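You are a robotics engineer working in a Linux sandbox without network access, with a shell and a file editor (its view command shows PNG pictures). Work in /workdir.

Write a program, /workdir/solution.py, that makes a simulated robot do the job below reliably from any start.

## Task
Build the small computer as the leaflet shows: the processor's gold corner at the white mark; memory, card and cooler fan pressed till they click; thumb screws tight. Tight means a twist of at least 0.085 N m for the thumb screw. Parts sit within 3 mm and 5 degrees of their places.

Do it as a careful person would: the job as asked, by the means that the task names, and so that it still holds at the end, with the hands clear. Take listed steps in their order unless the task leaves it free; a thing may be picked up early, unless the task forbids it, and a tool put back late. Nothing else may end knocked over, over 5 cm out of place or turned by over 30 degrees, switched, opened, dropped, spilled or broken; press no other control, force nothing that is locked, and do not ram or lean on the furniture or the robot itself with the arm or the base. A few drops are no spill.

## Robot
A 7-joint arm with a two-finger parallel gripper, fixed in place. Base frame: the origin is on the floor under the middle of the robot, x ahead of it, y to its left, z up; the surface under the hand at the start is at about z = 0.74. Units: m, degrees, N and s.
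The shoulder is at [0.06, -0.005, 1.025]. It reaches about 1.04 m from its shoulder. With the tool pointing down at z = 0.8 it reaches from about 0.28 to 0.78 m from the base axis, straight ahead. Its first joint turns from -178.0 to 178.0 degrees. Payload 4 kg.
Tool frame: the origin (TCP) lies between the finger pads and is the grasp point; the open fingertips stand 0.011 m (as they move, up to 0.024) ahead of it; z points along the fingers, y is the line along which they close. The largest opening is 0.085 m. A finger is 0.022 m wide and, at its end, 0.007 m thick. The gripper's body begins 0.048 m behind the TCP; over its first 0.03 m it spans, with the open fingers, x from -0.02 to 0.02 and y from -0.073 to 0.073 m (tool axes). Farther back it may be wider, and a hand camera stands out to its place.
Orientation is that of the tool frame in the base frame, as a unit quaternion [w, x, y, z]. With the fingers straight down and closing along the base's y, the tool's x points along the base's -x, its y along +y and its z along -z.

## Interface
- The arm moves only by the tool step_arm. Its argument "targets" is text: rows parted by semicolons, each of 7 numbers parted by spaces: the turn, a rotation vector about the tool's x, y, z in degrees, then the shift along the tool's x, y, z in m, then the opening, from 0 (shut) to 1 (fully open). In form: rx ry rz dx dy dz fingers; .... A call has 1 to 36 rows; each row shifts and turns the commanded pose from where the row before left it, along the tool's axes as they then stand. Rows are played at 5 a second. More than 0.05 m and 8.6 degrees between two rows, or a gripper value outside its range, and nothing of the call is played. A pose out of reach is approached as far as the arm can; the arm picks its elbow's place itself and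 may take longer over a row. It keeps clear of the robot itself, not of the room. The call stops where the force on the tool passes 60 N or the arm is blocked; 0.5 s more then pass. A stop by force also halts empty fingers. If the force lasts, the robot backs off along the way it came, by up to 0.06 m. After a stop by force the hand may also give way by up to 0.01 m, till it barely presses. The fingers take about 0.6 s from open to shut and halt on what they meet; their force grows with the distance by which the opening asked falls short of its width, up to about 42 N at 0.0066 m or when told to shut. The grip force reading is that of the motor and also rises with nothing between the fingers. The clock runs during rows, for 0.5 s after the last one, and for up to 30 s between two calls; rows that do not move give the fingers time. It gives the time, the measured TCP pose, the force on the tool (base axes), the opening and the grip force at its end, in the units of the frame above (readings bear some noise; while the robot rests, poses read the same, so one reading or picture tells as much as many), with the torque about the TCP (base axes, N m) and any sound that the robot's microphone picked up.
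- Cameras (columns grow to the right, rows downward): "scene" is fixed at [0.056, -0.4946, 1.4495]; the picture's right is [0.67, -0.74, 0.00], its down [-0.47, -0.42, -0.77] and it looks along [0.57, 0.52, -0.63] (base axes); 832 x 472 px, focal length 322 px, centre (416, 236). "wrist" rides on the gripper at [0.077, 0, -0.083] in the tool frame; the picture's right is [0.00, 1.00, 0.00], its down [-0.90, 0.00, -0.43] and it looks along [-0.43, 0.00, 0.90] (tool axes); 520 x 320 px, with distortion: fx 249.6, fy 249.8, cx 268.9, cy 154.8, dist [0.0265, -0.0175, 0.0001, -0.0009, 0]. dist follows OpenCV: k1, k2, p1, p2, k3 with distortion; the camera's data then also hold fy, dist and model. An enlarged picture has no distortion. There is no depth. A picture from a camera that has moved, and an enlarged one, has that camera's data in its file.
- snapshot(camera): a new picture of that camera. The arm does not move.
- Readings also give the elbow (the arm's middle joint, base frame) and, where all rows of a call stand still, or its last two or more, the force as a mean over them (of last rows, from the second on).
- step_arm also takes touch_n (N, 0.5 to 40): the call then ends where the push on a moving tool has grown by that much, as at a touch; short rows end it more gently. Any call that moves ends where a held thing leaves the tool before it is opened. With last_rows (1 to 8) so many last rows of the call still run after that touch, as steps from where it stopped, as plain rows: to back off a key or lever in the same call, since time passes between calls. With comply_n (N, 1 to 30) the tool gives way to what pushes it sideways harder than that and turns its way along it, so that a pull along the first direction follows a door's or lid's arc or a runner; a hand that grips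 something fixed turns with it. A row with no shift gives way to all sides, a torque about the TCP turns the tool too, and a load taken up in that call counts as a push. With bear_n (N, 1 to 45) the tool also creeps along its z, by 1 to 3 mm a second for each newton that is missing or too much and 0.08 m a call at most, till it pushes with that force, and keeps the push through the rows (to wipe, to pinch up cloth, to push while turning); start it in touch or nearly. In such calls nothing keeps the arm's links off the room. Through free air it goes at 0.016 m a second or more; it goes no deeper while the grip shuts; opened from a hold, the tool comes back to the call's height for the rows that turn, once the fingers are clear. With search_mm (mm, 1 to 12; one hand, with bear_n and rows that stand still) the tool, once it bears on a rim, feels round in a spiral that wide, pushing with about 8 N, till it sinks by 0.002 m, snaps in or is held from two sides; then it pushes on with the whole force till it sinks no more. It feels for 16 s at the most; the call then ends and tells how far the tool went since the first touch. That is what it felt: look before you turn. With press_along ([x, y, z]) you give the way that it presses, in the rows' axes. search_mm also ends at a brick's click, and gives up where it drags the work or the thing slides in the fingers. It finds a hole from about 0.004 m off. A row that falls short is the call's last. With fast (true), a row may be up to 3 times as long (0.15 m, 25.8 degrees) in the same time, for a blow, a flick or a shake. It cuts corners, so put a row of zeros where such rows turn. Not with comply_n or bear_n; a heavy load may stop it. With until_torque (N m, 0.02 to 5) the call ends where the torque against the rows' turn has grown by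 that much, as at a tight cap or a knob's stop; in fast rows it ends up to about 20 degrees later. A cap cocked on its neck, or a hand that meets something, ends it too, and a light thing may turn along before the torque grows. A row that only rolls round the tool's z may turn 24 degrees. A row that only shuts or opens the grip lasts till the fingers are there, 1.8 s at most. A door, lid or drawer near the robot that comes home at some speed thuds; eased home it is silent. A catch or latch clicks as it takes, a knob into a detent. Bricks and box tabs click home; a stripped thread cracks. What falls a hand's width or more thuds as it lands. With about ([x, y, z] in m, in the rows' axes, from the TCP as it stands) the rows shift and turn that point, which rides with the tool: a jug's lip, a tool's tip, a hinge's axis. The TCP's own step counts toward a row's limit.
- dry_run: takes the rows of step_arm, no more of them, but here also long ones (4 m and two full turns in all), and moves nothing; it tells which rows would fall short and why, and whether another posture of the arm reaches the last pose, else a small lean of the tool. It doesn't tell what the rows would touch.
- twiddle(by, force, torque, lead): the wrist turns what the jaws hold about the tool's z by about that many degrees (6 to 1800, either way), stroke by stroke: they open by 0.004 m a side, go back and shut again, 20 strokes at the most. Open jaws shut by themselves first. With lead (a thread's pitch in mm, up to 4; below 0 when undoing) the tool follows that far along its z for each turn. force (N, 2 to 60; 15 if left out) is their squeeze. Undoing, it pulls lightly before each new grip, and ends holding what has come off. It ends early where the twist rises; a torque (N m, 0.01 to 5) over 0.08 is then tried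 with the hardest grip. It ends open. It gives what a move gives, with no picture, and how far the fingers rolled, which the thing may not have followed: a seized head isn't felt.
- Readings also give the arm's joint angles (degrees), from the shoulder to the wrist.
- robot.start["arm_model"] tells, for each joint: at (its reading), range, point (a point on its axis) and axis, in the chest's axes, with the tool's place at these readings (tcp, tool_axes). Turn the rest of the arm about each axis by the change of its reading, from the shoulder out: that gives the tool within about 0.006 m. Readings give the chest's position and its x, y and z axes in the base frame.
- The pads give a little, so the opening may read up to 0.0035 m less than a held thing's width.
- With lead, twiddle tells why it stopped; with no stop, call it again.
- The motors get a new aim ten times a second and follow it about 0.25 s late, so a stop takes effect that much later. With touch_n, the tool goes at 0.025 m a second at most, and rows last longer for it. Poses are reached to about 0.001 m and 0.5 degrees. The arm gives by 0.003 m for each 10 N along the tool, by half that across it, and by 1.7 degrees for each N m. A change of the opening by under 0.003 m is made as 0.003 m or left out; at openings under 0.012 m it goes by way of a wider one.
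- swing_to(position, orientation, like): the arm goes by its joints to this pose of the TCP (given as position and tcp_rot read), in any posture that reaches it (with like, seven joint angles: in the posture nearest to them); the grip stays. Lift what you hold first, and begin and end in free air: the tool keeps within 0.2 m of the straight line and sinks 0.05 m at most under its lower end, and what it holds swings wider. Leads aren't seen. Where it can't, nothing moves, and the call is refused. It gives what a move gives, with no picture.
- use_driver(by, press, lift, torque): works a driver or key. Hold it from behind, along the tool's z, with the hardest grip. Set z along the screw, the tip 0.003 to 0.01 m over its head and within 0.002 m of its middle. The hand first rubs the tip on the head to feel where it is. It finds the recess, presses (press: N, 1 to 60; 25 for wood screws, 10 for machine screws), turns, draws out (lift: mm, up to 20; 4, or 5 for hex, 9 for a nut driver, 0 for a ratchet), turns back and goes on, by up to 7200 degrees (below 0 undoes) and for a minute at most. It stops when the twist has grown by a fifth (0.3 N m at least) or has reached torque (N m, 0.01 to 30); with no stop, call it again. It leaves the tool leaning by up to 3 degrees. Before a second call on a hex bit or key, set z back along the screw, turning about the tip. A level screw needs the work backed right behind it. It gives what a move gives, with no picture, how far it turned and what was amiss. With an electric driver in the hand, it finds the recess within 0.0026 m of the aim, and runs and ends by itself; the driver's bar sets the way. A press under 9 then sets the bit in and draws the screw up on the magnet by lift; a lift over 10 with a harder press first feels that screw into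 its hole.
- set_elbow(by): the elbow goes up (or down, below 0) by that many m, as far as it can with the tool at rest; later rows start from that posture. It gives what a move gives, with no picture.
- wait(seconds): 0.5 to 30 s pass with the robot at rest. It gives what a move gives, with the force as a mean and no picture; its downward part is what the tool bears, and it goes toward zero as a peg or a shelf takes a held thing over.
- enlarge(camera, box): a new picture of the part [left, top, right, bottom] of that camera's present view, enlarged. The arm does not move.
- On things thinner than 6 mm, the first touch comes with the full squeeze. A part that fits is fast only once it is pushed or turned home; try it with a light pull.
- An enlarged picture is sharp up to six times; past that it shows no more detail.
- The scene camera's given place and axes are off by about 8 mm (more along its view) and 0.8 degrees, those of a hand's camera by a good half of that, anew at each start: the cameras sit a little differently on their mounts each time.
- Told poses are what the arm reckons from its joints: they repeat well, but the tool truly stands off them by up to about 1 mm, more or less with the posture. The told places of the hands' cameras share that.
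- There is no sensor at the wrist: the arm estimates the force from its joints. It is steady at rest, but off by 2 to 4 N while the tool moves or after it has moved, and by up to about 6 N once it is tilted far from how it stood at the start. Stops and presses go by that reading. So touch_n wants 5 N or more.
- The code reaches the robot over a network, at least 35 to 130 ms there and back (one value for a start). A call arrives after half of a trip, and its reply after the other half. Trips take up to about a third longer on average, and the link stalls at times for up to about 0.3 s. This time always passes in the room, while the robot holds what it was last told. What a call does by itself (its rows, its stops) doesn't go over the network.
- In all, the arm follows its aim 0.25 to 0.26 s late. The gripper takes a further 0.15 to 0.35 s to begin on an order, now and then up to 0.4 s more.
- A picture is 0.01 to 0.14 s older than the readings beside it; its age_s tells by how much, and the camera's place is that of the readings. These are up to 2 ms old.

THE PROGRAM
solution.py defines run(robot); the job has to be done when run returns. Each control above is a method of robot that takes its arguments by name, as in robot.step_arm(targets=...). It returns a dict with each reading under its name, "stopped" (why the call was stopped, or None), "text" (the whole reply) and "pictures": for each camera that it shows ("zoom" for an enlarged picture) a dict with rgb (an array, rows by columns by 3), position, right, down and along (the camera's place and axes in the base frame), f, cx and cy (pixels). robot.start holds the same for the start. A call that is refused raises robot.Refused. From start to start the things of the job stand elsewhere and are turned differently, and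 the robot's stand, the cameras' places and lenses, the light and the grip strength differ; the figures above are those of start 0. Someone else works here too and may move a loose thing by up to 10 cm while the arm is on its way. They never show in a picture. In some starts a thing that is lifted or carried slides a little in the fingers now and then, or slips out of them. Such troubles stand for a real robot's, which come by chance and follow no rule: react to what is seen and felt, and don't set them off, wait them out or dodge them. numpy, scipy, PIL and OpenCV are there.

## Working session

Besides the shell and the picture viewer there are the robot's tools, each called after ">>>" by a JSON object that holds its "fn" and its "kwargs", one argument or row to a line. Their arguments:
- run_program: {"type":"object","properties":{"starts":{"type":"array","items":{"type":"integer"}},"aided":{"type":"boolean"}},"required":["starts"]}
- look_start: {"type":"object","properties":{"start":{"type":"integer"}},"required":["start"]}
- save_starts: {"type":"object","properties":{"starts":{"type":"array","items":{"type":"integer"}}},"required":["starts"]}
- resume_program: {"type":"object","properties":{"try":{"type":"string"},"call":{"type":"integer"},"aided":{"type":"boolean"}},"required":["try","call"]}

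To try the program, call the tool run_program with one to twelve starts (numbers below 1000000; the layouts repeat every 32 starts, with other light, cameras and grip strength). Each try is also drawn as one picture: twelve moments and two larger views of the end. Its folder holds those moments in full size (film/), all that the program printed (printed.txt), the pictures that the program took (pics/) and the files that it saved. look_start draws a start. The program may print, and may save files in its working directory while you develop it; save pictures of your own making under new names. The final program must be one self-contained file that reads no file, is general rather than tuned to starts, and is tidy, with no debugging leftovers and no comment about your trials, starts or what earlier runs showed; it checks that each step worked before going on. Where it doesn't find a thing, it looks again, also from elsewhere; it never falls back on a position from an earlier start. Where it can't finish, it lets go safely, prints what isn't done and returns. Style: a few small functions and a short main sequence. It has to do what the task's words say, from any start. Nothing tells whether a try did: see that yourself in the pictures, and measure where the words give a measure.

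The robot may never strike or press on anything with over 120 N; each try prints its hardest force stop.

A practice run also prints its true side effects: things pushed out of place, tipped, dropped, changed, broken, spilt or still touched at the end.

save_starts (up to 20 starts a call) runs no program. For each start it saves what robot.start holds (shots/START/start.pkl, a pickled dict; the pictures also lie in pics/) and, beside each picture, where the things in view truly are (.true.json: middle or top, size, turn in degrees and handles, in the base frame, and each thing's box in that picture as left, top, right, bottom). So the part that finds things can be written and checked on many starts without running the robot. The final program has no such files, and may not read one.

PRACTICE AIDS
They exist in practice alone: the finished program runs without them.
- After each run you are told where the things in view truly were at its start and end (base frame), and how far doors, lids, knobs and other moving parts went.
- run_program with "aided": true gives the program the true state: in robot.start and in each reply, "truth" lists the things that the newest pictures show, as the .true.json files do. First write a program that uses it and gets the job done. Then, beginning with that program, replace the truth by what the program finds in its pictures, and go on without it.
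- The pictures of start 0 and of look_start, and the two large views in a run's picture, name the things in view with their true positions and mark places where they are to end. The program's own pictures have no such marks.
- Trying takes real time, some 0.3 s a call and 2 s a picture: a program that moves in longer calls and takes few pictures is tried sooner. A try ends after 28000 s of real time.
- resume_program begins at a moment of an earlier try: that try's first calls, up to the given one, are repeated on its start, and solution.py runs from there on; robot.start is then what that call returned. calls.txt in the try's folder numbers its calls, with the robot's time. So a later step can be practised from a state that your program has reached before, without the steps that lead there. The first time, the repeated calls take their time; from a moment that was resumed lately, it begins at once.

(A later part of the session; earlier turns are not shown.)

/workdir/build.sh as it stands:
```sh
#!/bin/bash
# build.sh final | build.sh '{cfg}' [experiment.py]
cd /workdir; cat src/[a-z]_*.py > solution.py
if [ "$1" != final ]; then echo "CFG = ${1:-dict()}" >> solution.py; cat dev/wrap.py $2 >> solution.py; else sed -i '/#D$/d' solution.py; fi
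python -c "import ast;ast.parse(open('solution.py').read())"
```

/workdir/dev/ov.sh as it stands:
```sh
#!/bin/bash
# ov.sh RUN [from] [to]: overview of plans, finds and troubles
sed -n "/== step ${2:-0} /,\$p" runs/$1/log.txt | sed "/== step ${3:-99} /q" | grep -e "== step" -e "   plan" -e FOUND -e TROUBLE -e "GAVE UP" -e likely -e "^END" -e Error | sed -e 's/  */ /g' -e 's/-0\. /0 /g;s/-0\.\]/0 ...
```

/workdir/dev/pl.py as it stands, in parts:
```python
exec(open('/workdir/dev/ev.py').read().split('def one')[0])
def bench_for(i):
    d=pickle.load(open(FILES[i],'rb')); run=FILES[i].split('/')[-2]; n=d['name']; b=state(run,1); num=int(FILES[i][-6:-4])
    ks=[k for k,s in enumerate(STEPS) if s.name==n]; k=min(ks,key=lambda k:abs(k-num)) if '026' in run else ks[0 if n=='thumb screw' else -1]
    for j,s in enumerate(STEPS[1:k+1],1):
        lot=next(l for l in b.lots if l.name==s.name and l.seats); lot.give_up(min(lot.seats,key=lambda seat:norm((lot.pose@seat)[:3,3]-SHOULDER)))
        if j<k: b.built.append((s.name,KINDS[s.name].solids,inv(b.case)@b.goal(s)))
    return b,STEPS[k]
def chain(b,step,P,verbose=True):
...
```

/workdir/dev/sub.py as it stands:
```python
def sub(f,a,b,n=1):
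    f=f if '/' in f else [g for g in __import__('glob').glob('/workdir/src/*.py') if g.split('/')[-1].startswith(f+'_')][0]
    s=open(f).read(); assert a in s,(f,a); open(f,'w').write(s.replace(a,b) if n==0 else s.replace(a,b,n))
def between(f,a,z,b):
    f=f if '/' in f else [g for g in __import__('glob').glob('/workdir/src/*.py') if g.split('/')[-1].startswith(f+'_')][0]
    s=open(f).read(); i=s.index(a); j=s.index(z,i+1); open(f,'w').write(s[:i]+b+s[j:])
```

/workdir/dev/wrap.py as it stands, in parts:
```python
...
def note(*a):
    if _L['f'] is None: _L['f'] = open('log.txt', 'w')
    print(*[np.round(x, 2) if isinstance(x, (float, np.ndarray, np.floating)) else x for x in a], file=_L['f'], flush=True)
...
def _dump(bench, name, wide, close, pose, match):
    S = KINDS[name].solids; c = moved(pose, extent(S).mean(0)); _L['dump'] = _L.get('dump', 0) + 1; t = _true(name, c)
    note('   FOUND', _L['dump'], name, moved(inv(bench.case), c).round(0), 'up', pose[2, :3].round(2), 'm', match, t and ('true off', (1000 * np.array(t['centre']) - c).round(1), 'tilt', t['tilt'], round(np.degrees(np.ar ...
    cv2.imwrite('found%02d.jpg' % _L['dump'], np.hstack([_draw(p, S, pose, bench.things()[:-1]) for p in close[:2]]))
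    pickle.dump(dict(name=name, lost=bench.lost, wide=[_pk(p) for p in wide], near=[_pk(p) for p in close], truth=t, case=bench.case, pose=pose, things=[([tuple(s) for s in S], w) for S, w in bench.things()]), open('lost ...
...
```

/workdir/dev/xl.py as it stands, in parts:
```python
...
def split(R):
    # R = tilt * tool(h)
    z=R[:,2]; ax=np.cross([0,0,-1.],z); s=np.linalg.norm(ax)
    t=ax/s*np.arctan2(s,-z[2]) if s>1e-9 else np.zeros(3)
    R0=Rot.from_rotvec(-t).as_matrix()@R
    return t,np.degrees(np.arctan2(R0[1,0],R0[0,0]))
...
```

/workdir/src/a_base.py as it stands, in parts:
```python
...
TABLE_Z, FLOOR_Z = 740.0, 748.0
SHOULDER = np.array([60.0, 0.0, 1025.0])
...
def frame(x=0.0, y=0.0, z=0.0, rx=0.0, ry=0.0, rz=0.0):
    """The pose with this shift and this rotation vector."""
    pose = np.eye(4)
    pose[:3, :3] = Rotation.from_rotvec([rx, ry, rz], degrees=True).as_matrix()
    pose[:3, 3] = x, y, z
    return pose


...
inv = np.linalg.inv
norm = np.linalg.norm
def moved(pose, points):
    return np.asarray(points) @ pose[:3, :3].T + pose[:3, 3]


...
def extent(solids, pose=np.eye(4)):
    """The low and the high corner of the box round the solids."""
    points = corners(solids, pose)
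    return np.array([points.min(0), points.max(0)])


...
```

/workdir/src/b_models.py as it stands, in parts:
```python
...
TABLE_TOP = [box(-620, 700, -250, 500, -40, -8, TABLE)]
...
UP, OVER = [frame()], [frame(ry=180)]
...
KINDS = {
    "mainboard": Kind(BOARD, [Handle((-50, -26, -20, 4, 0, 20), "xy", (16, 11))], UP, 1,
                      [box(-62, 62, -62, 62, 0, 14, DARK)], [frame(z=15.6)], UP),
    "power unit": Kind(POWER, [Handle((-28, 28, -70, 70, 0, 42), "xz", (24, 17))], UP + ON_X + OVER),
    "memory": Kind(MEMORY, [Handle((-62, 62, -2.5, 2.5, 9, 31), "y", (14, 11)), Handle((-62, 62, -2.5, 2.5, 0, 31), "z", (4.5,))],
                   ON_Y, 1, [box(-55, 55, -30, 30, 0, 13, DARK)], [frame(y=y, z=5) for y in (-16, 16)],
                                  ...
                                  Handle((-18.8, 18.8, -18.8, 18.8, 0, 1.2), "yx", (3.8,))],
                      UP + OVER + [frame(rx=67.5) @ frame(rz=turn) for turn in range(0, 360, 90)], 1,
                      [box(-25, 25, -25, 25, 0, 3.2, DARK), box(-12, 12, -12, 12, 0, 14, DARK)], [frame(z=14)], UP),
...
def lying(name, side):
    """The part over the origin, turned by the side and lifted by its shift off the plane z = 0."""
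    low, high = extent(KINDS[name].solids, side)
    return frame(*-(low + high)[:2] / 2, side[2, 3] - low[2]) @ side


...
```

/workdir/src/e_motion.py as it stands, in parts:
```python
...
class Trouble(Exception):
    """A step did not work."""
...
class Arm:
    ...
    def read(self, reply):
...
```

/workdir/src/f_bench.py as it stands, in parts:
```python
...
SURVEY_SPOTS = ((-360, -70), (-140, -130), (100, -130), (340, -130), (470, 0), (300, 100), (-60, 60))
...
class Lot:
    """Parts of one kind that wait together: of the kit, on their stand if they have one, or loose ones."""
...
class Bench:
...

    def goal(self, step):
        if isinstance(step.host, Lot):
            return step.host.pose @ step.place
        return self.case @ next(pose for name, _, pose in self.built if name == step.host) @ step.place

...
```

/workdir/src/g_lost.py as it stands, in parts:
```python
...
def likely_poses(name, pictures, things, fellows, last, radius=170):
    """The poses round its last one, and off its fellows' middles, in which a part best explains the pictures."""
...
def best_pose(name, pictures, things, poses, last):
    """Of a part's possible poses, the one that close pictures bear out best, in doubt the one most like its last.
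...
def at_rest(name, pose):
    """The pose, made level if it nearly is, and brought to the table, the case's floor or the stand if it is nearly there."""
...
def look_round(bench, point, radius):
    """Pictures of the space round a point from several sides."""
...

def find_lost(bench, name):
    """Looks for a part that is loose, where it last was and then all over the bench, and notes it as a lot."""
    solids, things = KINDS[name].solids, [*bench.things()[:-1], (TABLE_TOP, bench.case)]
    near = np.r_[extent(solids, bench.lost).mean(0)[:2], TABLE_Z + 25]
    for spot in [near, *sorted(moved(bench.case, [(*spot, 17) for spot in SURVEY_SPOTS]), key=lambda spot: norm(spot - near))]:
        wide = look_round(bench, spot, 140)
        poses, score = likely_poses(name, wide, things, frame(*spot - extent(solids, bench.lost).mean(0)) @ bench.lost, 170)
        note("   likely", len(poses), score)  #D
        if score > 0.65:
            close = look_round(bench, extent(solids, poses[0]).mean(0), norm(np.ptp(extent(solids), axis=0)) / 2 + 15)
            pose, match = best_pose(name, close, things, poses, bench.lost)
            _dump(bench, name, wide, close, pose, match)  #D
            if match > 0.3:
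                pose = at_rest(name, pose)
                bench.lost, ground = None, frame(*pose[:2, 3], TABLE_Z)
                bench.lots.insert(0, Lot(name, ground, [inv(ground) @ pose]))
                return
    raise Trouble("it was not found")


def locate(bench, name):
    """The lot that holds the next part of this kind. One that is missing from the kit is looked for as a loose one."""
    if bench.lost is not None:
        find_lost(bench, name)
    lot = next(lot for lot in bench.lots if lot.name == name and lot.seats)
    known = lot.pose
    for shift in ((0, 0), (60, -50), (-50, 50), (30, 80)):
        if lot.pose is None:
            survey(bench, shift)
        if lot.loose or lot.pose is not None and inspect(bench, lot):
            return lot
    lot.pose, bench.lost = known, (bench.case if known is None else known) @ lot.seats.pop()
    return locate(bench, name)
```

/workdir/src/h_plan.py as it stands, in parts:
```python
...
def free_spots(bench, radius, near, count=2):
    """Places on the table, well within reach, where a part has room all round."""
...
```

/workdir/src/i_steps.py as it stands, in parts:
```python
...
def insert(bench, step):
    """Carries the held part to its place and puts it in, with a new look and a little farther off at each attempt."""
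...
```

```bash
cd /workdir && cat > tmp/ed.py <<'E'
exec(open('/workdir/dev/sub.py').read())
between('g','def find_lost','def locate','''def find_lost(bench, name):
    """Looks for a part that is loose, where it last was and then all over the bench, and notes it as a lot."""
    solids, things = KINDS[name].solids, [*bench.things()[:-1], (TABLE_TOP, bench.case)]
    middle, radius = extent(solids).mean(0), norm(np.ptp(extent(solids), axis=0)) / 2
    fellows, last = [moved(pose, middle) for pose in bench.poses_of(name)], moved(bench.lost, middle)
    elsewhere = sorted(moved(bench.case, [(*spot, 17) for spot in SURVEY_SPOTS]), key=lambda spot: norm(spot - last))
    for spot in [np.r_[last[:2], TABLE_Z + 25], *elsewhere]:
        wide = look_round(bench, spot, 140)
        poses, score = likely_poses(name, wide, things, fellows, frame(*spot - last) @ bench.lost)
        note("   likely", len(poses), score)  #D
        if score > 0.45:
            close = look_round(bench, moved(poses[0], middle), radius + 15)
            poses += [bench.lost] * int(norm(moved(poses[0], middle) - last) < 20)
            pose, match, share = best_pose(name, close, things, poses, bench.lost)
            note("   share", share)  #D
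            _dump(bench, name, wide, close, pose, match)  #D
            if match > 0.3 and match * share > 0.06:
                bench.lost, ground = None, frame(*pose[:2, 3], TABLE_Z)
                bench.lots.insert(0, Lot(name, ground, [inv(ground) @ at_rest(name, pose)]))
                return
    raise Trouble("it was not found")


''')
sub('f','''    def goal(self, step):''','''    def poses_of(self, name):
        """Where the parts of a kind are known to be."""
        waiting = [lot.pose @ seat for lot in self.lots if lot.name == name and lot.pose is not None for seat in lot.seats]
        return waiting + [self.case @ pose for other, _, pose in self.built if other == name]

    def goal(self, step):''')
E
python tmp/ed.py && head -20 dev/ev.py | cut -c1-200; time OMP_NUM_THREADS=1 python dev/pl.py 1 6 34 43 75 2>&1 | cut -c1-260 | tail -20
```

```text
exec(open('/workdir/dev/gm.py').read())
def apart(n,A,B,loose=False):
    S=KINDS[n].solids; pts=aspects_of(n).spots[:,:,3]+extent(S).mean(0); T=turns_of(n); m=extent(S).mean(0)
    if n=='case fan': T=[frame(*m)@frame(ry=a)@frame(*-m) for a in (0,90,180,270)]
    if n=='thumb screw': T=[frame(rz=a) for a in range(0,360,5)]
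    if n=='processor' and A[2,2]<0: T=[frame(rz=a) for a in (0,90,180,270)]
    if loose: T=[frame(*m)@np.block([[a,np.zeros((3,1))],[np.zeros((1,3)),1]])@frame(*-m) for a in Rotation.create_group('O').as_matrix()]+T
    return min(norm(moved(A@t,pts)-moved(B,pts),axis=1).mean() for t in T)
IDS=[i for i in range(len(FILES)) if os.path.exists(f'/workdir/tmp/lf/gt{i}.pkl')]
def one(i):
    d=drop(FILES[i]); n=d['name']; S=KINDS[n].solids; G=GT(i); t=time.time()
    poses,sc=likely_poses(n,d['wide'],d['known']+known_before(i),d['lost'],170)
    e=[apart(n,G,p) for p in poses]; k=int(np.argmin(e))
    return i,n,e[0],apart(n,G,poses[0],True),sc[0],k,e[k],sc[k],time.time()-t
if __name__=='__main__':
    with mp.Pool(2) as pool: R=pool.map(one,[int(a) for a in sys.argv[1:]] or IDS,1)
    for r in R:
        if r[2]>3: print('%d %s err %.1f (box %.1f) sc %.2f | nearest #%d err %.1f sc %.2f'%(r[0],r[1][:6],*r[2:8]))
    print('ok<3',sum(r[2]<3 for r in R),'ok<6',sum(r[2]<6 for r in R),'of',len(R),'t %.1f'%np.mean([r[-1] for r in R]),'min sc',sorted(round(r[4],2) for r in R if r[2]<6)[:8])
1 proces t146: ROUGH5 c68 table w39 d10 27>52 -y | c11 GOAL w31 d3 0>0 7s
6 thumb  t180: ROUGH5 c75 table w14 d10 49>47 -x | c47 stand w14 d12 45>45 +z | c7 GOAL w14 d9 0>0 11s
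34 thumb  t180: ROUGH0 c73 table w9 d10 59>40 -x | c53 stand w14 d9 37>53 +z | c7 GOAL w14 d9 0>0 10s
43 thumb  t180: ROUGH1 c78 table w10 d10 48>43 -x | c47 stand w14 d12 45>45 +z | c7 GOAL w14 d9 0>0 9s
75 thumb  t180: ROUGH0 c87 table w14 d10 2>52 -x | c82 table w14 d12 23>15 -x | c68 stand w14 d9 37>52 +z | c7 GOAL w14 d9 0>0 12s
real	0m30.441s
user	0m48.897s
sys	0m0.881s
```

```bash
cd /workdir && cat > dev/pl2.py <<'E'
exec(open('/workdir/dev/pl.py').read().split('def one')[0].replace("split('def one')[0]","split('def o'+'ne')[0]")) if 0 else None
src=open('/workdir/dev/pl.py').read(); exec(src[:src.rindex('def one')])
def two(a):
    b,step=bench_for(1); spot=list(free_spots(b,30,b.case[:3,3],4))[a%4] if a<4 else moved(b.case,[100,-20+10*a,0])
    P=frame(*spot,rz=37*a)@lying('processor',OVER[0]); t=time.time()
    return '%d r%.0f '%(a,norm(spot[:2]-SHOULDER[:2]))+' | '.join(chain(b,step,P))+' %.0fs'%(time.time()-t)
with mp.Pool(2) as pool:
    for r in pool.imap(two,range(6)): print(r)
E
OMP_NUM_THREADS=1 python dev/pl2.py 2>&1 | cut -c1-260 | tail; time OMP_NUM_THREADS=1 python dev/pl.py > tmp/pl.txt 2>&1; grep -c . tmp/pl.txt; grep -e FAIL -e LOOP -e Error tmp/pl.txt | cut -c1-200
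```

```text
0 r531 FAIL 19s
1 r556 FAIL 19s
2 r625 FAIL 17s
3 r671 ROUGH0 c80 table w38 d10 56>57 +y | c11 GOAL w31 d3 0>0 19s
4 r599 FAIL 16s
5 r609 FAIL 16s
81
7 thumb  t90: FAIL 17s
16 thumb  t90: FAIL 16s
21 thumb  t90: FAIL 16s
57 thumb  t90: FAIL 16s
62 thumb  t90: FAIL 16s
real	3m43.301s
user	7m5.989s
sys	0m5.082s
```

```bash
cd /workdir && python - <<'E'
exec(open('/workdir/dev/sub.py').read())
sub('b','frame(rx=67.5)','frame(rx=75)')
E
OMP_NUM_THREADS=1 python dev/pl2.py 2>&1 | cut -c1-200 | tail; grep -c thumb tmp/pl.txt; cat dev/e6.py | cut -c1-200; ./build.sh 'dict(tight=True)' dev/e8.py
```

```text
0 r531 c96 table w38 d4 0>0 -z | c120 table w38 d4 0>0 -z | ROUGH1 c143 table w38 d10 0>0 -z | c168 table w38 d4 0>0 -z | c192 table w38 d4 0>0 -z | c216 table w38 d4 0>0 -z | LOOP 15s
1 r556 c74 table w38 d4 60>45 +x | c11 GOAL w31 d3 0>0 6s
2 r625 c84 table w38 d4 60>45 -y | c11 GOAL w31 d3 0>0 5s
3 r671 ROUGH0 c66 table w38 d10 52>53 +x | c11 GOAL w31 d3 0>0 5s
4 r599 ROUGH0 c101 table w38 d10 1>1 -z | c120 table w38 d4 0>0 -z | ROUGH0 c90 table w38 d10 54>51 +x | c11 GOAL w31 d3 0>0 10s
5 r609 c82 table w38 d4 60>45 -x | c11 GOAL w31 d3 0>0 5s
15
# on a failure skip the step and what depends on it
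_inst6 = install
_lost = set()
def install(bench, step):
    if step.host in _lost or (step.name == 'thumb screw' and (('mainboard' in _lost and _L['k'] < 3) or ('cage' in _lost and _L['k'] > 3))):
        _lost.add(step.name); _L['k'] += 1; return
    try: _inst6(bench, step)
    except (Trouble, SystemError) as t:
        note('LOST', step.name, repr(t), 'call', _L['n']); print('LOST', _L['k'] - 1, step.name, t)
        if step.name != 'thumb screw': _lost.add(step.name)
        bench.lost = None; bench.lots = [l for l in bench.lots if not l.loose]
```

>>> {"fn": "run_program", "kwargs": {
  "starts": [0,2,4,7,9,10,12,1],
  "aided": true
}}

```text
start 0: the program ran to its end; ended at 1629 s after 657 calls; force stops 0; side effects: none; picture: runs/028_start0/film.png
truly, at the start (base frame, m): small mainboard middle [0.582, 0.369, 0.768], turned -102.0 degrees; new processor middle [0.318, 0.219, 0.756], turned -98.0 degrees; small heatsink middle [0.412, 0.343, 0.757], turned 149.0 degrees; slim power unit middle [0.51, -0.156, 0.761], turned -93.0 degrees; twin drive cage middle [0.721, -0.215, 0.763], turned 124.0 degrees; small hard drive middle [0.644, -0.339, 0.78], turned -111.0 degrees; small hard drive middle [0.632, -0.371, 0.78], turned -111.0 degrees; white case fan middle [0.409, -0.421, 0.77], turned -38.0 degrees; thumb screw middle [0.32, 0.069, 0.763], turned -62.0 degrees; thumb screw middle [0.34, 0.032, 0.763], turned -62.0 degrees; thumb screw middle [0.359, -0.005, 0.763], turned -62.0 degrees; cooler fan middle [0.416, 0.493, 0.747], turned -117.0 degrees; blue memory module middle [0.364, -0.177, 0.76], turned -105.0 degrees; blue memory module middle [0.395, -0.185, 0.76], turned -105.0 degrees; network card middle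 [0.353, -0.086, 0.769], turned -90.0 degrees; memory stand middle [0.38, -0.181, 0.746], turned -105.0 degrees
truly, at the end (base frame, m): small mainboard middle [0.528, 0.125, 0.77], turned -90.0 degrees; small heatsink middle [0.546, 0.112, 0.782], turned -90.0 degrees; slim power unit middle [0.542, -0.063, 0.769], turned -90.0 degrees; twin drive cage middle [0.541, 0.005, 0.779], turned -90.0 degrees; small hard drive middle [0.557, 0.018, 0.794], turned -90.0 degrees; small hard drive middle [0.558, -0.007, 0.794], turned -90.0 degrees; white case fan middle [0.44, 0.004, 0.778], turned -90.0 degrees; thumb screw middle [0.452, 0.202, 0.765], turned -93.0 degrees; thumb screw middle [0.573, 0.048, 0.765], turned -60.0 degrees; thumb screw middle [0.479, 0.004, 0.765], turned -64.0 degrees; cooler fan middle [0.546, 0.112, 0.801], turned -180.0 degrees; blue memory module middle [0.49, 0.119, 0.775], turned -90.0 degrees; blue memory module middle [0.468, 0.119, 0.775], turned -90.0 degrees; network card middle [0.566, 0.187, 0.784], turned -90.0 degrees; small computer case middle [0.519, 0.057, 0.775], turned -90.0 degrees; card stand middle [0.359, -0.079, 0.746], turned 0.0 degrees

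start 2: the program ran to its end; ended at 1508 s after 592 calls; force stops 0; side effects: none; picture: runs/028_start2/film.png
truly, at the start (base frame, m): small mainboard middle [0.312, 0.593, 0.768], turned -45.0 degrees; new processor middle [0.205, 0.314, 0.756], turned -52.0 degrees; small heatsink middle [0.249, 0.429, 0.757], turned -139.0 degrees; slim power unit middle [0.823, 0.25, 0.761], turned -125.0 degrees; twin drive cage middle [0.701, -0.066, 0.763], turned 36.0 degrees; small hard drive middle [0.727, 0.201, 0.78], turned -76.0 degrees; small hard drive middle [0.735, 0.168, 0.78], turned -76.0 degrees; white case fan middle [0.727, 0.061, 0.77], turned -122.0 degrees; thumb screw middle [0.326, 0.277, 0.763], turned -42.0 degrees; thumb screw middle [0.357, 0.249, 0.763], turned -42.0 degrees; thumb screw middle [0.388, 0.221, 0.763], turned -42.0 degrees; cooler fan middle [0.143, 0.527, 0.747], turned 69.0 degrees; blue memory module middle [0.565, 0.09, 0.76], turned -52.0 degrees; blue memory module middle [0.59, 0.11, 0.76], turned -52.0 degrees; network card middle [0.455, 0.08, 0.769], turned -53.0 degrees; card stand middle [0.456, 0.09, 0.746], turned 37.0 degrees
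truly, at the end (base frame, m): small mainboard middle [0.427, 0.391, 0.77], turned -45.0 degrees; small heatsink middle [0.45, 0.394, 0.782], turned -45.0 degrees; slim power unit middle [0.568, 0.267, 0.769], turned -45.0 degrees; twin drive cage middle [0.521, 0.315, 0.779], turned -45.0 degrees; small hard drive middle [0.54, 0.318, 0.794], turned -45.0 degrees; small hard drive middle [0.523, 0.336, 0.794], turned -45.0 degrees; white case fan middle [0.45, 0.243, 0.778], turned 135.0 degrees; thumb screw middle [0.318, 0.391, 0.765], turned -53.0 degrees; thumb screw middle [0.512, 0.368, 0.765], turned -42.0 degrees; thumb screw middle [0.477, 0.271, 0.765], turned -46.0 degrees; cooler fan middle [0.45, 0.394, 0.801], turned 45.0 degrees; blue memory module middle [0.404, 0.36, 0.775], turned -45.0 degrees; blue memory module middle [0.388, 0.345, 0.776], turned -45.0 degrees; network card middle [0.41, 0.462, 0.784], turned -45.0 degrees; small computer case middle [0.468, 0.336, 0.775], turned -45.0 degrees; screw stand middle [0.357, 0.249, 0.748], turned -42.0 degrees

start 4: the program ran to its end; ended at 1484 s after 583 calls; force stops 0; side effects: none; picture: runs/028_start4/film.png
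truly, at the start (base frame, m): small mainboard middle [0.331, 0.62, 0.768], turned -27.0 degrees; new processor middle [0.298, 0.346, 0.756], turned -68.0 degrees; small heatsink middle [0.219, 0.46, 0.757], turned 14.0 degrees; slim power unit middle [0.713, 0.279, 0.761], turned -45.0 degrees; twin drive cage middle [0.78, 0.214, 0.763], turned -64.0 degrees; small hard drive middle [0.818, 0.109, 0.78], turned -77.0 degrees; small hard drive middle [0.826, 0.076, 0.78], turned -77.0 degrees; white case fan middle [0.724, 0.011, 0.77], turned 121.0 degrees; thumb screw middle [0.378, 0.293, 0.763], turned -48.0 degrees; thumb screw middle [0.406, 0.262, 0.763], turned -48.0 degrees; thumb screw middle [0.435, 0.231, 0.763], turned -48.0 degrees; cooler fan middle [0.155, 0.556, 0.747], turned -159.0 degrees; blue memory module middle [0.592, 0.045, 0.76], turned -24.0 degrees; blue memory module middle [0.604, 0.074, 0.76], turned -24.0 degrees; network card middle [0.475, 0.127, 0.769], turned -70.0 degrees; screw stand middle [0.406, 0.262, 0.748], turned -48.0 degrees
truly, at the end (base frame, m): small mainboard middle [0.462, 0.426, 0.77], turned -45.0 degrees; small heatsink middle [0.484, 0.429, 0.782], turned 135.0 degrees; slim power unit middle [0.605, 0.302, 0.769], turned -45.0 degrees; twin drive cage middle [0.556, 0.35, 0.779], turned -45.0 degrees; small hard drive middle [0.56, 0.371, 0.794], turned -45.0 degrees; small hard drive middle [0.577, 0.353, 0.794], turned -45.0 degrees; white case fan middle [0.485, 0.278, 0.778], turned 135.0 degrees; thumb screw middle [0.353, 0.425, 0.765], turned -55.0 degrees; thumb screw middle [0.547, 0.403, 0.765], turned -47.0 degrees; thumb screw middle [0.513, 0.306, 0.765], turned -45.0 degrees; cooler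 fan middle [0.484, 0.429, 0.801], turned 136.0 degrees; blue memory module middle [0.439, 0.395, 0.775], turned -45.0 degrees; blue memory module middle [0.424, 0.379, 0.775], turned -45.0 degrees; network card middle [0.445, 0.497, 0.784], turned -45.0 degrees; small computer case middle [0.504, 0.371, 0.775], turned -45.0 degrees; screw stand middle [0.406, 0.262, 0.748], turned -48.0 degrees

start 7: the program ran to its end; ended at 4697 s after 2006 calls; force stops 1, the hardest at 209 N; side effects: none; picture: runs/028_start7/film.png
truly, at the start (base frame, m): small mainboard middle [0.289, 0.627, 0.768], turned -41.0 degrees; new processor middle [0.267, 0.325, 0.756], turned -59.0 degrees; small heatsink middle [0.262, 0.451, 0.757], turned 126.0 degrees; slim power unit middle [0.73, -0.054, 0.761], turned 173.0 degrees; twin drive cage middle [0.684, 0.193, 0.763], turned 115.0 degrees; small hard drive middle [0.821, 0.258, 0.78], turned -53.0 degrees; small hard drive middle [0.842, 0.231, 0.78], turned -53.0 degrees; white case fan middle [0.555, 0.016, 0.77], turned -29.0 degrees; thumb screw middle [0.353, 0.279, 0.763], turned -61.0 degrees; thumb screw middle [0.374, 0.243, 0.763], turned -61.0 degrees; thumb screw middle [0.394, 0.206, 0.763], turned -61.0 degrees; cooler fan middle [0.091, 0.518, 0.747], turned 79.0 degrees; blue memory module middle [0.59, 0.062, 0.76], turned -44.0 degrees; blue memory module middle [0.612, 0.085, 0.76], turned -44.0 degrees; network card middle [0.426, 0.15, 0.769], turned -43.0 degrees; card stand middle [0.425, 0.159, 0.746], turned 47.0 degrees
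truly, at the end (base frame, m): small mainboard middle [0.462, 0.428, 0.77], turned -45.0 degrees; small heatsink middle [0.484, 0.431, 0.782], turned 135.0 degrees; slim power unit middle [0.605, 0.303, 0.769], turned -45.0 degrees; twin drive cage middle [0.556, 0.35, 0.779], turned -45.0 degrees; small hard drive middle [0.558, 0.37, 0.794], turned -45.0 degrees; small hard drive middle [0.87, 0.196, 0.757], turned 127.0 degrees; white case fan middle [0.485, 0.278, 0.778], turned -45.0 degrees; thumb screw middle [0.497, 0.33, 0.755], turned -160.0 degrees; thumb screw middle [0.548, 0.404, 0.765], turned -49.0 degrees; thumb screw middle [0.353, 0.427, 0.765], turned -57.0 degrees; cooler fan middle [0.484, 0.431, 0.801], turned 45.0 degrees; blue memory module middle [0.404, 0.357, 0.757], turned -45.0 degrees; blue memory module middle [0.423, 0.381, 0.776], turned -45.0 degrees; network card middle [0.445, 0.498, 0.784], turned -45.0 degrees; drive stand middle [0.831, 0.244, 0.751], turned 37.0 degrees
gave up 7 memory
gave up 11 thumb screw
gave up 14 drive

start 9: the program ran to its end; ended at 2171 s after 920 calls; force stops 0; side effects: none; picture: runs/028_start9/film.png
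truly, at the start (base frame, m): small mainboard middle [0.214, 0.666, 0.768], turned -43.0 degrees; new processor middle [0.209, 0.368, 0.756], turned -47.0 degrees; small heatsink middle [0.146, 0.527, 0.757], turned 49.0 degrees; slim power unit middle [0.693, 0.019, 0.761], turned -78.0 degrees; twin drive cage middle [0.67, 0.343, 0.763], turned -17.0 degrees; small hard drive middle [0.716, 0.215, 0.78], turned -43.0 degrees; small hard drive middle [0.741, 0.191, 0.78], turned -43.0 degrees; white case fan middle [0.798, 0.148, 0.77], turned -92.0 degrees; thumb screw middle [0.301, 0.365, 0.763], turned -57.0 degrees; thumb screw middle [0.323, 0.33, 0.763], turned -57.0 degrees; thumb screw middle [0.346, 0.295, 0.763], turned -57.0 degrees; cooler fan middle [0.046, 0.701, 0.747], turned -31.0 degrees; blue memory module middle [0.571, 0.198, 0.76], turned -8.0 degrees; blue memory module middle [0.576, 0.23, 0.76], turned -8.0 degrees; network card middle [0.409, 0.222, 0.769], turned -32.0 degrees; processor rest middle [0.209, 0.368, 0.747], turned -47.0 degrees
truly, at the end (base frame, m): small mainboard middle [0.392, 0.498, 0.77], turned -45.0 degrees; small heatsink middle [0.415, 0.501, 0.782], turned 135.0 degrees; slim power unit middle [0.534, 0.373, 0.769], turned -45.0 degrees; twin drive cage middle [0.485, 0.421, 0.779], turned -45.0 degrees; small hard drive middle [0.488, 0.441, 0.794], turned -45.0 degrees; small hard drive middle [0.507, 0.424, 0.794], turned -45.0 degrees; white case fan middle [0.413, 0.349, 0.778], turned 30.0 degrees; thumb screw middle [0.442, 0.377, 0.765], turned -78.0 degrees; thumb screw middle [0.477, 0.474, 0.765], turned -74.0 degrees; thumb screw middle [0.283, 0.498, 0.765], turned 3.0 degrees; cooler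 fan middle [0.415, 0.501, 0.801], turned -45.0 degrees; blue memory module middle [0.369, 0.467, 0.775], turned -45.0 degrees; blue memory module middle [0.353, 0.451, 0.775], turned -45.0 degrees; network card middle [0.375, 0.568, 0.784], turned -45.0 degrees; small computer case middle [0.433, 0.443, 0.775], turned -45.0 degrees; screw stand middle [0.323, 0.33, 0.748], turned -57.0 degrees

start 10: the program ran to its end; ended at 1678 s after 669 calls; force stops 1, the hardest at 82 N; side effects: none; picture: runs/028_start10/film.png
truly, at the start (base frame, m): small mainboard middle [0.28, 0.742, 0.768], turned -36.0 degrees; new processor middle [0.189, 0.495, 0.756], turned -20.0 degrees; small heatsink middle [0.137, 0.612, 0.757], turned 137.0 degrees; slim power unit middle [0.607, 0.382, 0.761], turned -41.0 degrees; twin drive cage middle [0.765, 0.371, 0.763], turned 119.0 degrees; small hard drive middle [0.675, 0.251, 0.78], turned -33.0 degrees; small hard drive middle [0.704, 0.233, 0.78], turned -33.0 degrees; white case fan middle [0.753, 0.161, 0.77], turned -152.0 degrees; cooler fan middle [0.045, 0.695, 0.747], turned 152.0 degrees; blue memory module middle [0.461, 0.213, 0.76], turned -76.0 degrees; blue memory module middle [0.492, 0.221, 0.76], turned -76.0 degrees; network card middle [0.38, 0.329, 0.769], turned -63.0 degrees; memory stand middle [0.476, 0.217, 0.746], turned -76.0 degrees; drive stand middle [0.689, 0.242, 0.751], turned 57.0 degrees; card stand middle [0.383, 0.338, 0.746], turned 27.0 degrees
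truly, at the end (base frame, m): small mainboard middle [0.392, 0.568, 0.77], turned -45.0 degrees; small heatsink middle [0.415, 0.571, 0.782], turned 135.0 degrees; slim power unit middle [0.535, 0.444, 0.769], turned -45.0 degrees; twin drive cage middle [0.486, 0.492, 0.779], turned -45.0 degrees; small hard drive middle [0.489, 0.513, 0.794], turned -45.0 degrees; small hard drive middle [0.506, 0.494, 0.794], turned -45.0 degrees; white case fan middle [0.413, 0.419, 0.778], turned 135.0 degrees; thumb screw middle [0.442, 0.448, 0.765], turned -79.0 degrees; thumb screw middle [0.477, 0.545, 0.765], turned -57.0 degrees; thumb screw middle [0.283, 0.568, 0.765], turned -27.0 degrees; cooler fan middle [0.415, 0.571, 0.801], turned 135.0 degrees; blue memory module middle [0.37, 0.537, 0.775], turned -45.0 degrees; blue memory module middle [0.354, 0.522, 0.775], turned -45.0 degrees; network card middle [0.375, 0.639, 0.784], turned -45.0 degrees; small computer case middle [0.433, 0.513, 0.775], turned -45.0 degrees; card stand middle [0.383, 0.338, 0.746], turned 27.0 degrees

start 12: the program ran to its end; ended at 1696 s after 686 calls; force stops 1, the hardest at 60 N; side effects: none; picture: runs/028_start12/film.png
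truly, at the start (base frame, m): small mainboard middle [0.289, 0.697, 0.768], turned -47.0 degrees; new processor middle [0.227, 0.378, 0.756], turned -29.0 degrees; small heatsink middle [0.185, 0.51, 0.757], turned -164.0 degrees; slim power unit middle [0.631, 0.336, 0.761], turned -41.0 degrees; twin drive cage middle [0.633, 0.19, 0.763], turned -26.0 degrees; small hard drive middle [0.703, 0.147, 0.78], turned -52.0 degrees; small hard drive middle [0.724, 0.12, 0.78], turned -52.0 degrees; white case fan middle [0.82, 0.263, 0.77], turned 167.0 degrees; thumb screw middle [0.297, 0.327, 0.763], turned -36.0 degrees; thumb screw middle [0.331, 0.302, 0.763], turned -36.0 degrees; thumb screw middle [0.365, 0.278, 0.763], turned -36.0 degrees; cooler fan middle [0.06, 0.564, 0.747], turned 78.0 degrees; blue memory module middle [0.481, 0.114, 0.76], turned -32.0 degrees; blue memory module middle [0.498, 0.141, 0.76], turned -32.0 degrees; network card middle [0.391, 0.212, 0.769], turned -61.0 degrees; screw stand middle [0.331, 0.302, 0.748], turned -36.0 degrees
truly, at the end (base frame, m): small mainboard middle [0.392, 0.497, 0.77], turned -45.0 degrees; small heatsink middle [0.414, 0.501, 0.782], turned -45.0 degrees; slim power unit middle [0.534, 0.374, 0.769], turned -45.0 degrees; twin drive cage middle [0.485, 0.421, 0.779], turned -45.0 degrees; small hard drive middle [0.489, 0.442, 0.794], turned -45.0 degrees; small hard drive middle [0.506, 0.424, 0.794], turned -45.0 degrees; white case fan middle [0.413, 0.349, 0.778], turned -45.0 degrees; thumb screw middle [0.283, 0.498, 0.765], turned -22.0 degrees; thumb screw middle [0.477, 0.474, 0.765], turned -46.0 degrees; thumb screw middle [0.442, 0.377, 0.765], turned -47.0 degrees; cooler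 fan middle [0.414, 0.501, 0.801], turned 45.0 degrees; blue memory module middle [0.369, 0.466, 0.775], turned -45.0 degrees; blue memory module middle [0.353, 0.451, 0.775], turned -45.0 degrees; network card middle [0.375, 0.568, 0.784], turned -45.0 degrees; small computer case middle [0.433, 0.443, 0.775], turned -45.0 degrees; screw stand middle [0.331, 0.302, 0.748], turned -36.0 degrees

start 1: the program ran to its end; ended at 1490 s after 582 calls; force stops 0; side effects: none; picture: runs/028_start1/film.png
truly, at the start (base frame, m): small mainboard middle [0.169, 0.642, 0.768], turned -42.0 degrees; new processor middle [0.189, 0.369, 0.756], turned -20.0 degrees; small heatsink middle [0.118, 0.464, 0.757], turned 137.0 degrees; slim power unit middle [0.475, 0.024, 0.761], turned 41.0 degrees; twin drive cage middle [0.567, 0.265, 0.763], turned -22.0 degrees; small hard drive middle [0.693, 0.149, 0.78], turned -52.0 degrees; small hard drive middle [0.713, 0.122, 0.78], turned -52.0 degrees; white case fan middle [0.825, 0.222, 0.77], turned -140.0 degrees; thumb screw middle [0.248, 0.322, 0.763], turned -43.0 degrees; thumb screw middle [0.278, 0.294, 0.763], turned -43.0 degrees; thumb screw middle [0.309, 0.265, 0.763], turned -43.0 degrees; cooler fan middle [-0.022, 0.545, 0.747], turned -9.0 degrees; blue memory module middle [0.514, 0.108, 0.76], turned -61.0 degrees; blue memory module middle [0.542, 0.123, 0.76], turned -61.0 degrees; network card middle [0.386, 0.189, 0.769], turned -40.0 degrees; memory stand middle [0.528, 0.116, 0.746], turned -61.0 degrees
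truly, at the end (base frame, m): small mainboard middle [0.356, 0.463, 0.77], turned -45.0 degrees; small heatsink middle [0.379, 0.466, 0.782], turned 135.0 degrees; slim power unit middle [0.499, 0.338, 0.769], turned -45.0 degrees; twin drive cage middle [0.45, 0.386, 0.779], turned -45.0 degrees; small hard drive middle [0.452, 0.407, 0.794], turned -45.0 degrees; small hard drive middle [0.471, 0.389, 0.794], turned -45.0 degrees; white case fan middle [0.379, 0.313, 0.778], turned 135.0 degrees; thumb screw middle [0.406, 0.342, 0.765], turned -44.0 degrees; thumb screw middle [0.441, 0.439, 0.765], turned -41.0 degrees; thumb screw middle [0.247, 0.462, 0.765], turned -30.0 degrees; cooler fan middle [0.379, 0.466, 0.801], turned -45.0 degrees; blue memory module middle [0.333, 0.431, 0.776], turned -45.0 degrees; blue memory module middle [0.318, 0.416, 0.775], turned -45.0 degrees; network card middle [0.339, 0.533, 0.784], turned -45.0 degrees; small computer case middle [0.397, 0.407, 0.775], turned -45.0 degrees; leaflet middle [0.62, 0.504, 0.873], turned -46.0 degrees
```

```bash
cd /workdir; for s in 0 2 4 9 10 12 1; do echo "--- $s"; grep -e "== step" -e TROUBLE -e FOUND runs/028_start$s/log.txt | grep -B1 -e TROUBLE -e FOUND | cut -c1-170; done; echo --- 7; dev/ov.sh 028_start7 0 99 150 | head -90
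```

```text
--- 0
== step 4 heatsink after call 177 cpu 51
TROUBLE Slipped('it slipped out of the fingers') call 193
   FOUND 1 heatsink [-286. -117.    8.] up [0. 0. 1.] m 0.76 ('true off', array([-0.7, -0.4,  0.9]), 'tilt', 0, 0, 'yaw', 143.0, -37)
== step 5 cooler fan after call 242 cpu 86
TROUBLE Trouble('the fingers did not close on it') call 256
--- 2
--- 4
--- 9
== step 8 memory after call 341 cpu 80
TROUBLE Slipped('it slipped out of the fingers') call 357
   FOUND 1 memory [200. -39.   8.] up [-0.2  -0.97  0.12] m 0.75 ('true off', array([ 1.1, -0.2, -0.2]), 'tilt', 82, 83, 'yaw', -11.0, -11)
TROUBLE Slipped('it slipped out of the fingers') call 398
   FOUND 2 memory [213. -41.   2.] up [-0.   -0.87 -0.49] m 0.81 ('true off', array([0.6, 0.4, 0.4]), 'tilt', 119, 119, 'yaw', 9.0, 9)
TROUBLE Trouble('the fingers did not close on it') call 425
   FOUND 3 memory [208. -36.   0.] up [-0.   -0.93 -0.37] m 0.8 ('true off', array([ 0.6,  0.1, -0.3]), 'tilt', 112, 112, 'yaw', 9.0, 9)
TROUBLE Slipped('it slipped out of the fingers') call 459
   FOUND 4 memory [206. -33.  -6.] up [-0.   -1.   -0.01] m 0.76 ('true off', array([ 0.7,  0.2, -0.3]), 'tilt', 90, 90, 'yaw', 11.0, 11)
   FOUND 5 memory [236. -16.   4.] up [ 0.15  0.99 -0.04] m 0.72 ('true off', array([ 1. , -0.3, -0.2]), 'tilt', 90, 92, 'yaw', -102.0, -102)
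   FOUND 6 memory [272. -74.  67.] up [ 1. -0. -0.] m 0.71 ('true off', array([ 0.6,  0.5, -0.2]), 'tilt', 90, 90, 'yaw', -101.0, 126)
--
== step 12 case fan after call 793 cpu 263
   FOUND 7 case fan [ 401. -141.   22.] up [-1.  0.  0.] m 0.61 ('true off', array([ 0.7, -0.4, -0.3]), 'tilt', 0, 90, 'yaw', -129.0, -109)
--- 10
== step 3 processor after call 146 cpu 43
TROUBLE Slipped('it slipped out of the fingers') call 163
--
== step 10 cage after call 484 cpu 97
   FOUND 1 cage [-399. -144.   15.] up [0. 0. 1.] m 0.79 ('true off', array([-0.6, -0.1,  0.3]), 'tilt', 0, 0, 'yaw', -89.0, -89)
--- 12
== step 3 processor after call 138 cpu 43
TROUBLE Slipped('it slipped out of the fingers') call 149
   FOUND 1 processor [-67. -39.  20.] up [-0.01  0.    1.  ] m 0.74 ('true off', array([-0.3, -0.2,  0.1]), 'tilt', 0, 1, 'yaw', -40.0, -40)
--- 1
--- 7
== step 0 mainboard after call 42 cpu 18
 plan case hold [-38 -8 28.57] [0 0 -1] lean 0 0 [24 16 0 36] cost 11 cpu 3.1
== step 1 thumb screw after call 74 cpu 35
 plan case hold [0 0 45.96] [0 0 -1] lean 0 0 [14 9 0 26] cost 7 cpu 0.7
== step 2 thumb screw after call 106 cpu 39
 plan case hold [0 0 45.96] [0 0 -1] lean 0 0 [14 9 0 26] cost 7 cpu 0.5
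== step 3 processor after call 139 cpu 44
 plan mainboard hold [0 0 25.45] [0 0 -1] lean 0 0 [30.8 2.8 0 42.8] cost 11 cpu 0.4
== step 4 heatsink after call 171 cpu 51
 plan mainboard hold [0 0 32.6] [0 0 -1] lean 0 0 [54 16 0 66] cost 5 cpu 0.9
== step 5 cooler fan after call 200 cpu 61
 plan heatsink hold [0 0 25.39] [0 0 -1] lean 0 0 [50 11 0 62] cost 5 cpu 0.4
== step 6 card after call 236 cpu 67
 plan mainboard hold [0 0 57.84] [0 0 -1] lean 2 0 [1.5 15 0 13.5] cost 5 cpu 0.6
TROUBLE Slippedit slipped out of the fingers call 245
 likely 3 0.72
 FOUND 1 card [102 -213 21] up [-0.07 0 1 ] m 0.65 true off [0.6 0.2 -0.1] tilt 4 4 yaw -43.0 -42
 plan mainboard hold [0 0 57.84] [0 0 -1] lean 4 0 [1.5 15 0 13.5] cost 5 cpu 2.1
== step 7 memory after call 318 cpu 97
 plan mainboard hold [0 0 41.95] [0 0 -1] lean 0 0 [5 14 0 17] cost 5 cpu 0.4
TROUBLE Troubleit does not click call 374
 likely 2 1.37
 FOUND 2 memory [-62 -41 19] up [0 1 0.07] m 0.74 true off [1.3 0  -0.1] tilt 85 86 yaw -45.0 -45
TROUBLE Troublethere is no way to take hold of it call 395
 likely 2 1.36
 FOUND 3 memory [-62 -41 19] up [0 1 0.07] m 0.7 true off [1.2 0.1 0 ] tilt 85 86 yaw -45.0 -45
TROUBLE Troublethere is no way to take hold of it call 416
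 likely 2 1.39
 FOUND 4 memory [-62 -41 19] up [0 1 0.07] m 0.74 true off [1  0  -0.3] tilt 85 86 yaw -45.0 -45
TROUBLE Troublethere is no way to take hold of it call 437
 likely 2 1.38
 FOUND 5 memory [-62 -41 19] up [0 1 0.07] m 0.73 true off [1.3 -0.1 -0.4] tilt 85 86 yaw -45.0 -45
TROUBLE Troublethere is no way to take hold of it call 458
 likely 2 1.36
 FOUND 6 memory [-62 -41 20] up [0 1 0.07] m 0.74 true off [1.4 -0.1 -0.5] tilt 85 86 yaw -45.0 -45
TROUBLE Troublethere is no way to take hold of it call 479
 likely 2 1.37
 FOUND 7 memory [-62 -41 20] up [0 1 0.07] m 0.71 true off [1.1 0  -0.6] tilt 85 86 yaw -45.0 -45
TROUBLE Troublethere is no way to take hold of it call 500
 likely 2 1.36
 FOUND 8 memory [-62 -41 19] up [0 1 0.07] m 0.69 true off [1.3 -0.1 0.1] tilt 85 86 yaw -45.0 -45
TROUBLE Troublethere is no way to take hold of it call 521
 likely 2 1.38
 FOUND 9 memory [-62 -41 20] up [0 1 0.06] m 0.68 true off [1.2 0.1 -1.1] tilt 85 86 yaw -45.0 -45
TROUBLE Troublethere is no way to take hold of it call 542
 likely 2 1.34
 FOUND 10 memory [-62 -41 19] up [0 1 0.06] m 0.7 true off [1.1 0  -0.3] tilt 85 86 yaw -45.0 -45
TROUBLE Troublethere is no way to take hold of it call 563
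GAVE UP 7 TroubleTroublethere is no way to take hold of it
== step 8 memory after call 566 cpu 475
 plan mainboard hold [0 0 41.95] [0 0 -1] lean 0 0 [5 14 0 17] cost 5 cpu 0.2
TROUBLE Troubleit does not go into its place call 731
 likely 4 0.91
 FOUND 11 memory [280 -161 12] up [0 0.01 1 ] m 0.67 true off [0.1 -0.4 -0.1] tilt 0 1 yaw -44.0 -44
 plan mainboard hold [0 0 41.95] [0 0 -1] lean 0 0 [5 14 0 17] cost 5 cpu 1.5
TROUBLE Slippedit slipped out of the fingers call 859
 likely 2 1.71
 FOUND 12 memory [271 -182 1] up [-0.01 0.88 -0.48] m 0.69 true off [0.7 -0.8 0.7] tilt 119 118 yaw -44.0 -44
 plan TABLE [0 1 0] hold [-37.67 20.8 13.45] [0.73 -0.68 0.06] lean 51 47 [31.45 10 0.65 36.45] cost 102 cpu 1.4
 likely 2 1.78
 FOUND 13 memory [-260 -140 -5] up [0 1 -0.03] m 0.68 true off [0.8 0.1 -0.6] tilt 90 92 yaw 26.0 27
 plan STAND [-1 0 0] hold [-9.21 21.14 15.5 ] [0.71 -0.71 0 ] lean 45 45 [31 4.5 0 43 ] cost 61 cpu 1.9
TROUBLE Slippedit slipped out of the fingers call 928
 likely 2 1.78
 FOUND 14 memory [-220 -156 -6] up [0 1 -0.02] m 0.74 true off [0.5 -0.4 -0.4] tilt 90 91 yaw 20.0 20
 plan STAND [-1 0 0] hold [-9.21 21.14 15.5 ] [0.71 -0.71 0 ] lean 45 45 [31 4.5 0 43 ] cost 61 cpu 1.9
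 likely 9 0.65
 FOUND 15 memory [278 -127 66] up [-1 0 0] m 0.52 true off [-0.2 -0.1 1.2] tilt 90 90 yaw -130.0 154
 plan mainboard hold [-9.78 0 40.79] [0.71 0 -0.71] lean 45 45 [5 14 0 17] cost 14 cpu 1.8
TROUBLE Slippedit slipped out of the fingers call 1142
 likely 2 1.79
 FOUND 16 memory [-64 -47 27] up [-0.13 0.99 -0.05] m 0.55 true off [0.8 -0.1 -1 ] tilt 93 93 yaw -96.0 -96
 plan STAND [-1 0 0] hold [-4.89 22.98 15.5 ] [0.5 -0.87 0 ] lean 23 60 [31 4.5 0 43 ] cost 74 cpu 2.4
 likely 10 0.66
 FOUND 17 memory [279 -127 67] up [-1 0 0] m 0.54 true off [0  -0.6 0.3] tilt 90 90 yaw -174.0 13
 plan mainboard hold [-9.78 0 40.79] [0.71 0 -0.71] lean 45 45 [5 14 0 17] cost 14 cpu 1.8
TROUBLE Slippedit slipped out of the fingers call 1265
 likely 6 0.79
 FOUND 18 memory [261 -138 69] up [-0.98 -0.15 -0.15] m 0.59 true off [0.3 0  -0.5] tilt 98 98 yaw 2.0 3
 plan mainboard hold [-10.28 0 39.42] [0.79 0 -0.61] lean 47 52 [5 14 0 17] cost 16 cpu 1.5
== step 9 power unit after call 1342 cpu 737
 plan case hold [0 0 38.17] [0 0 -1] lean 0 0 [56 24 0 68] cost 4 cpu 0.7
TROUBLE Troubleit does not sit in the hand as it should call 1375
 likely 1 1.72
 FOUND 19 power unit [-261 -139 12] up [0 0 1] m 0.69 true off [1  0  0.5] tilt 0 0 yaw -19.0 -19
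 plan case hold [0 0 38.17] [0 0 -1] lean 0 0 [56 24 0 68] cost 4 cpu 2.4
== step 10 cage after call 1422 cpu 779
 plan TABLE [0 0 1] hold [0 -20 46.71] [0 0 -1] lean 0 0 [42 22 0 54] cost 20 cpu 1.0
 likely 2 2.14
 FOUND 20 cage [-260 -140 15] up [0 0 1] m 0.63 true off [0.7 0.1 0.4] tilt 0 0 yaw 71.0 71
```

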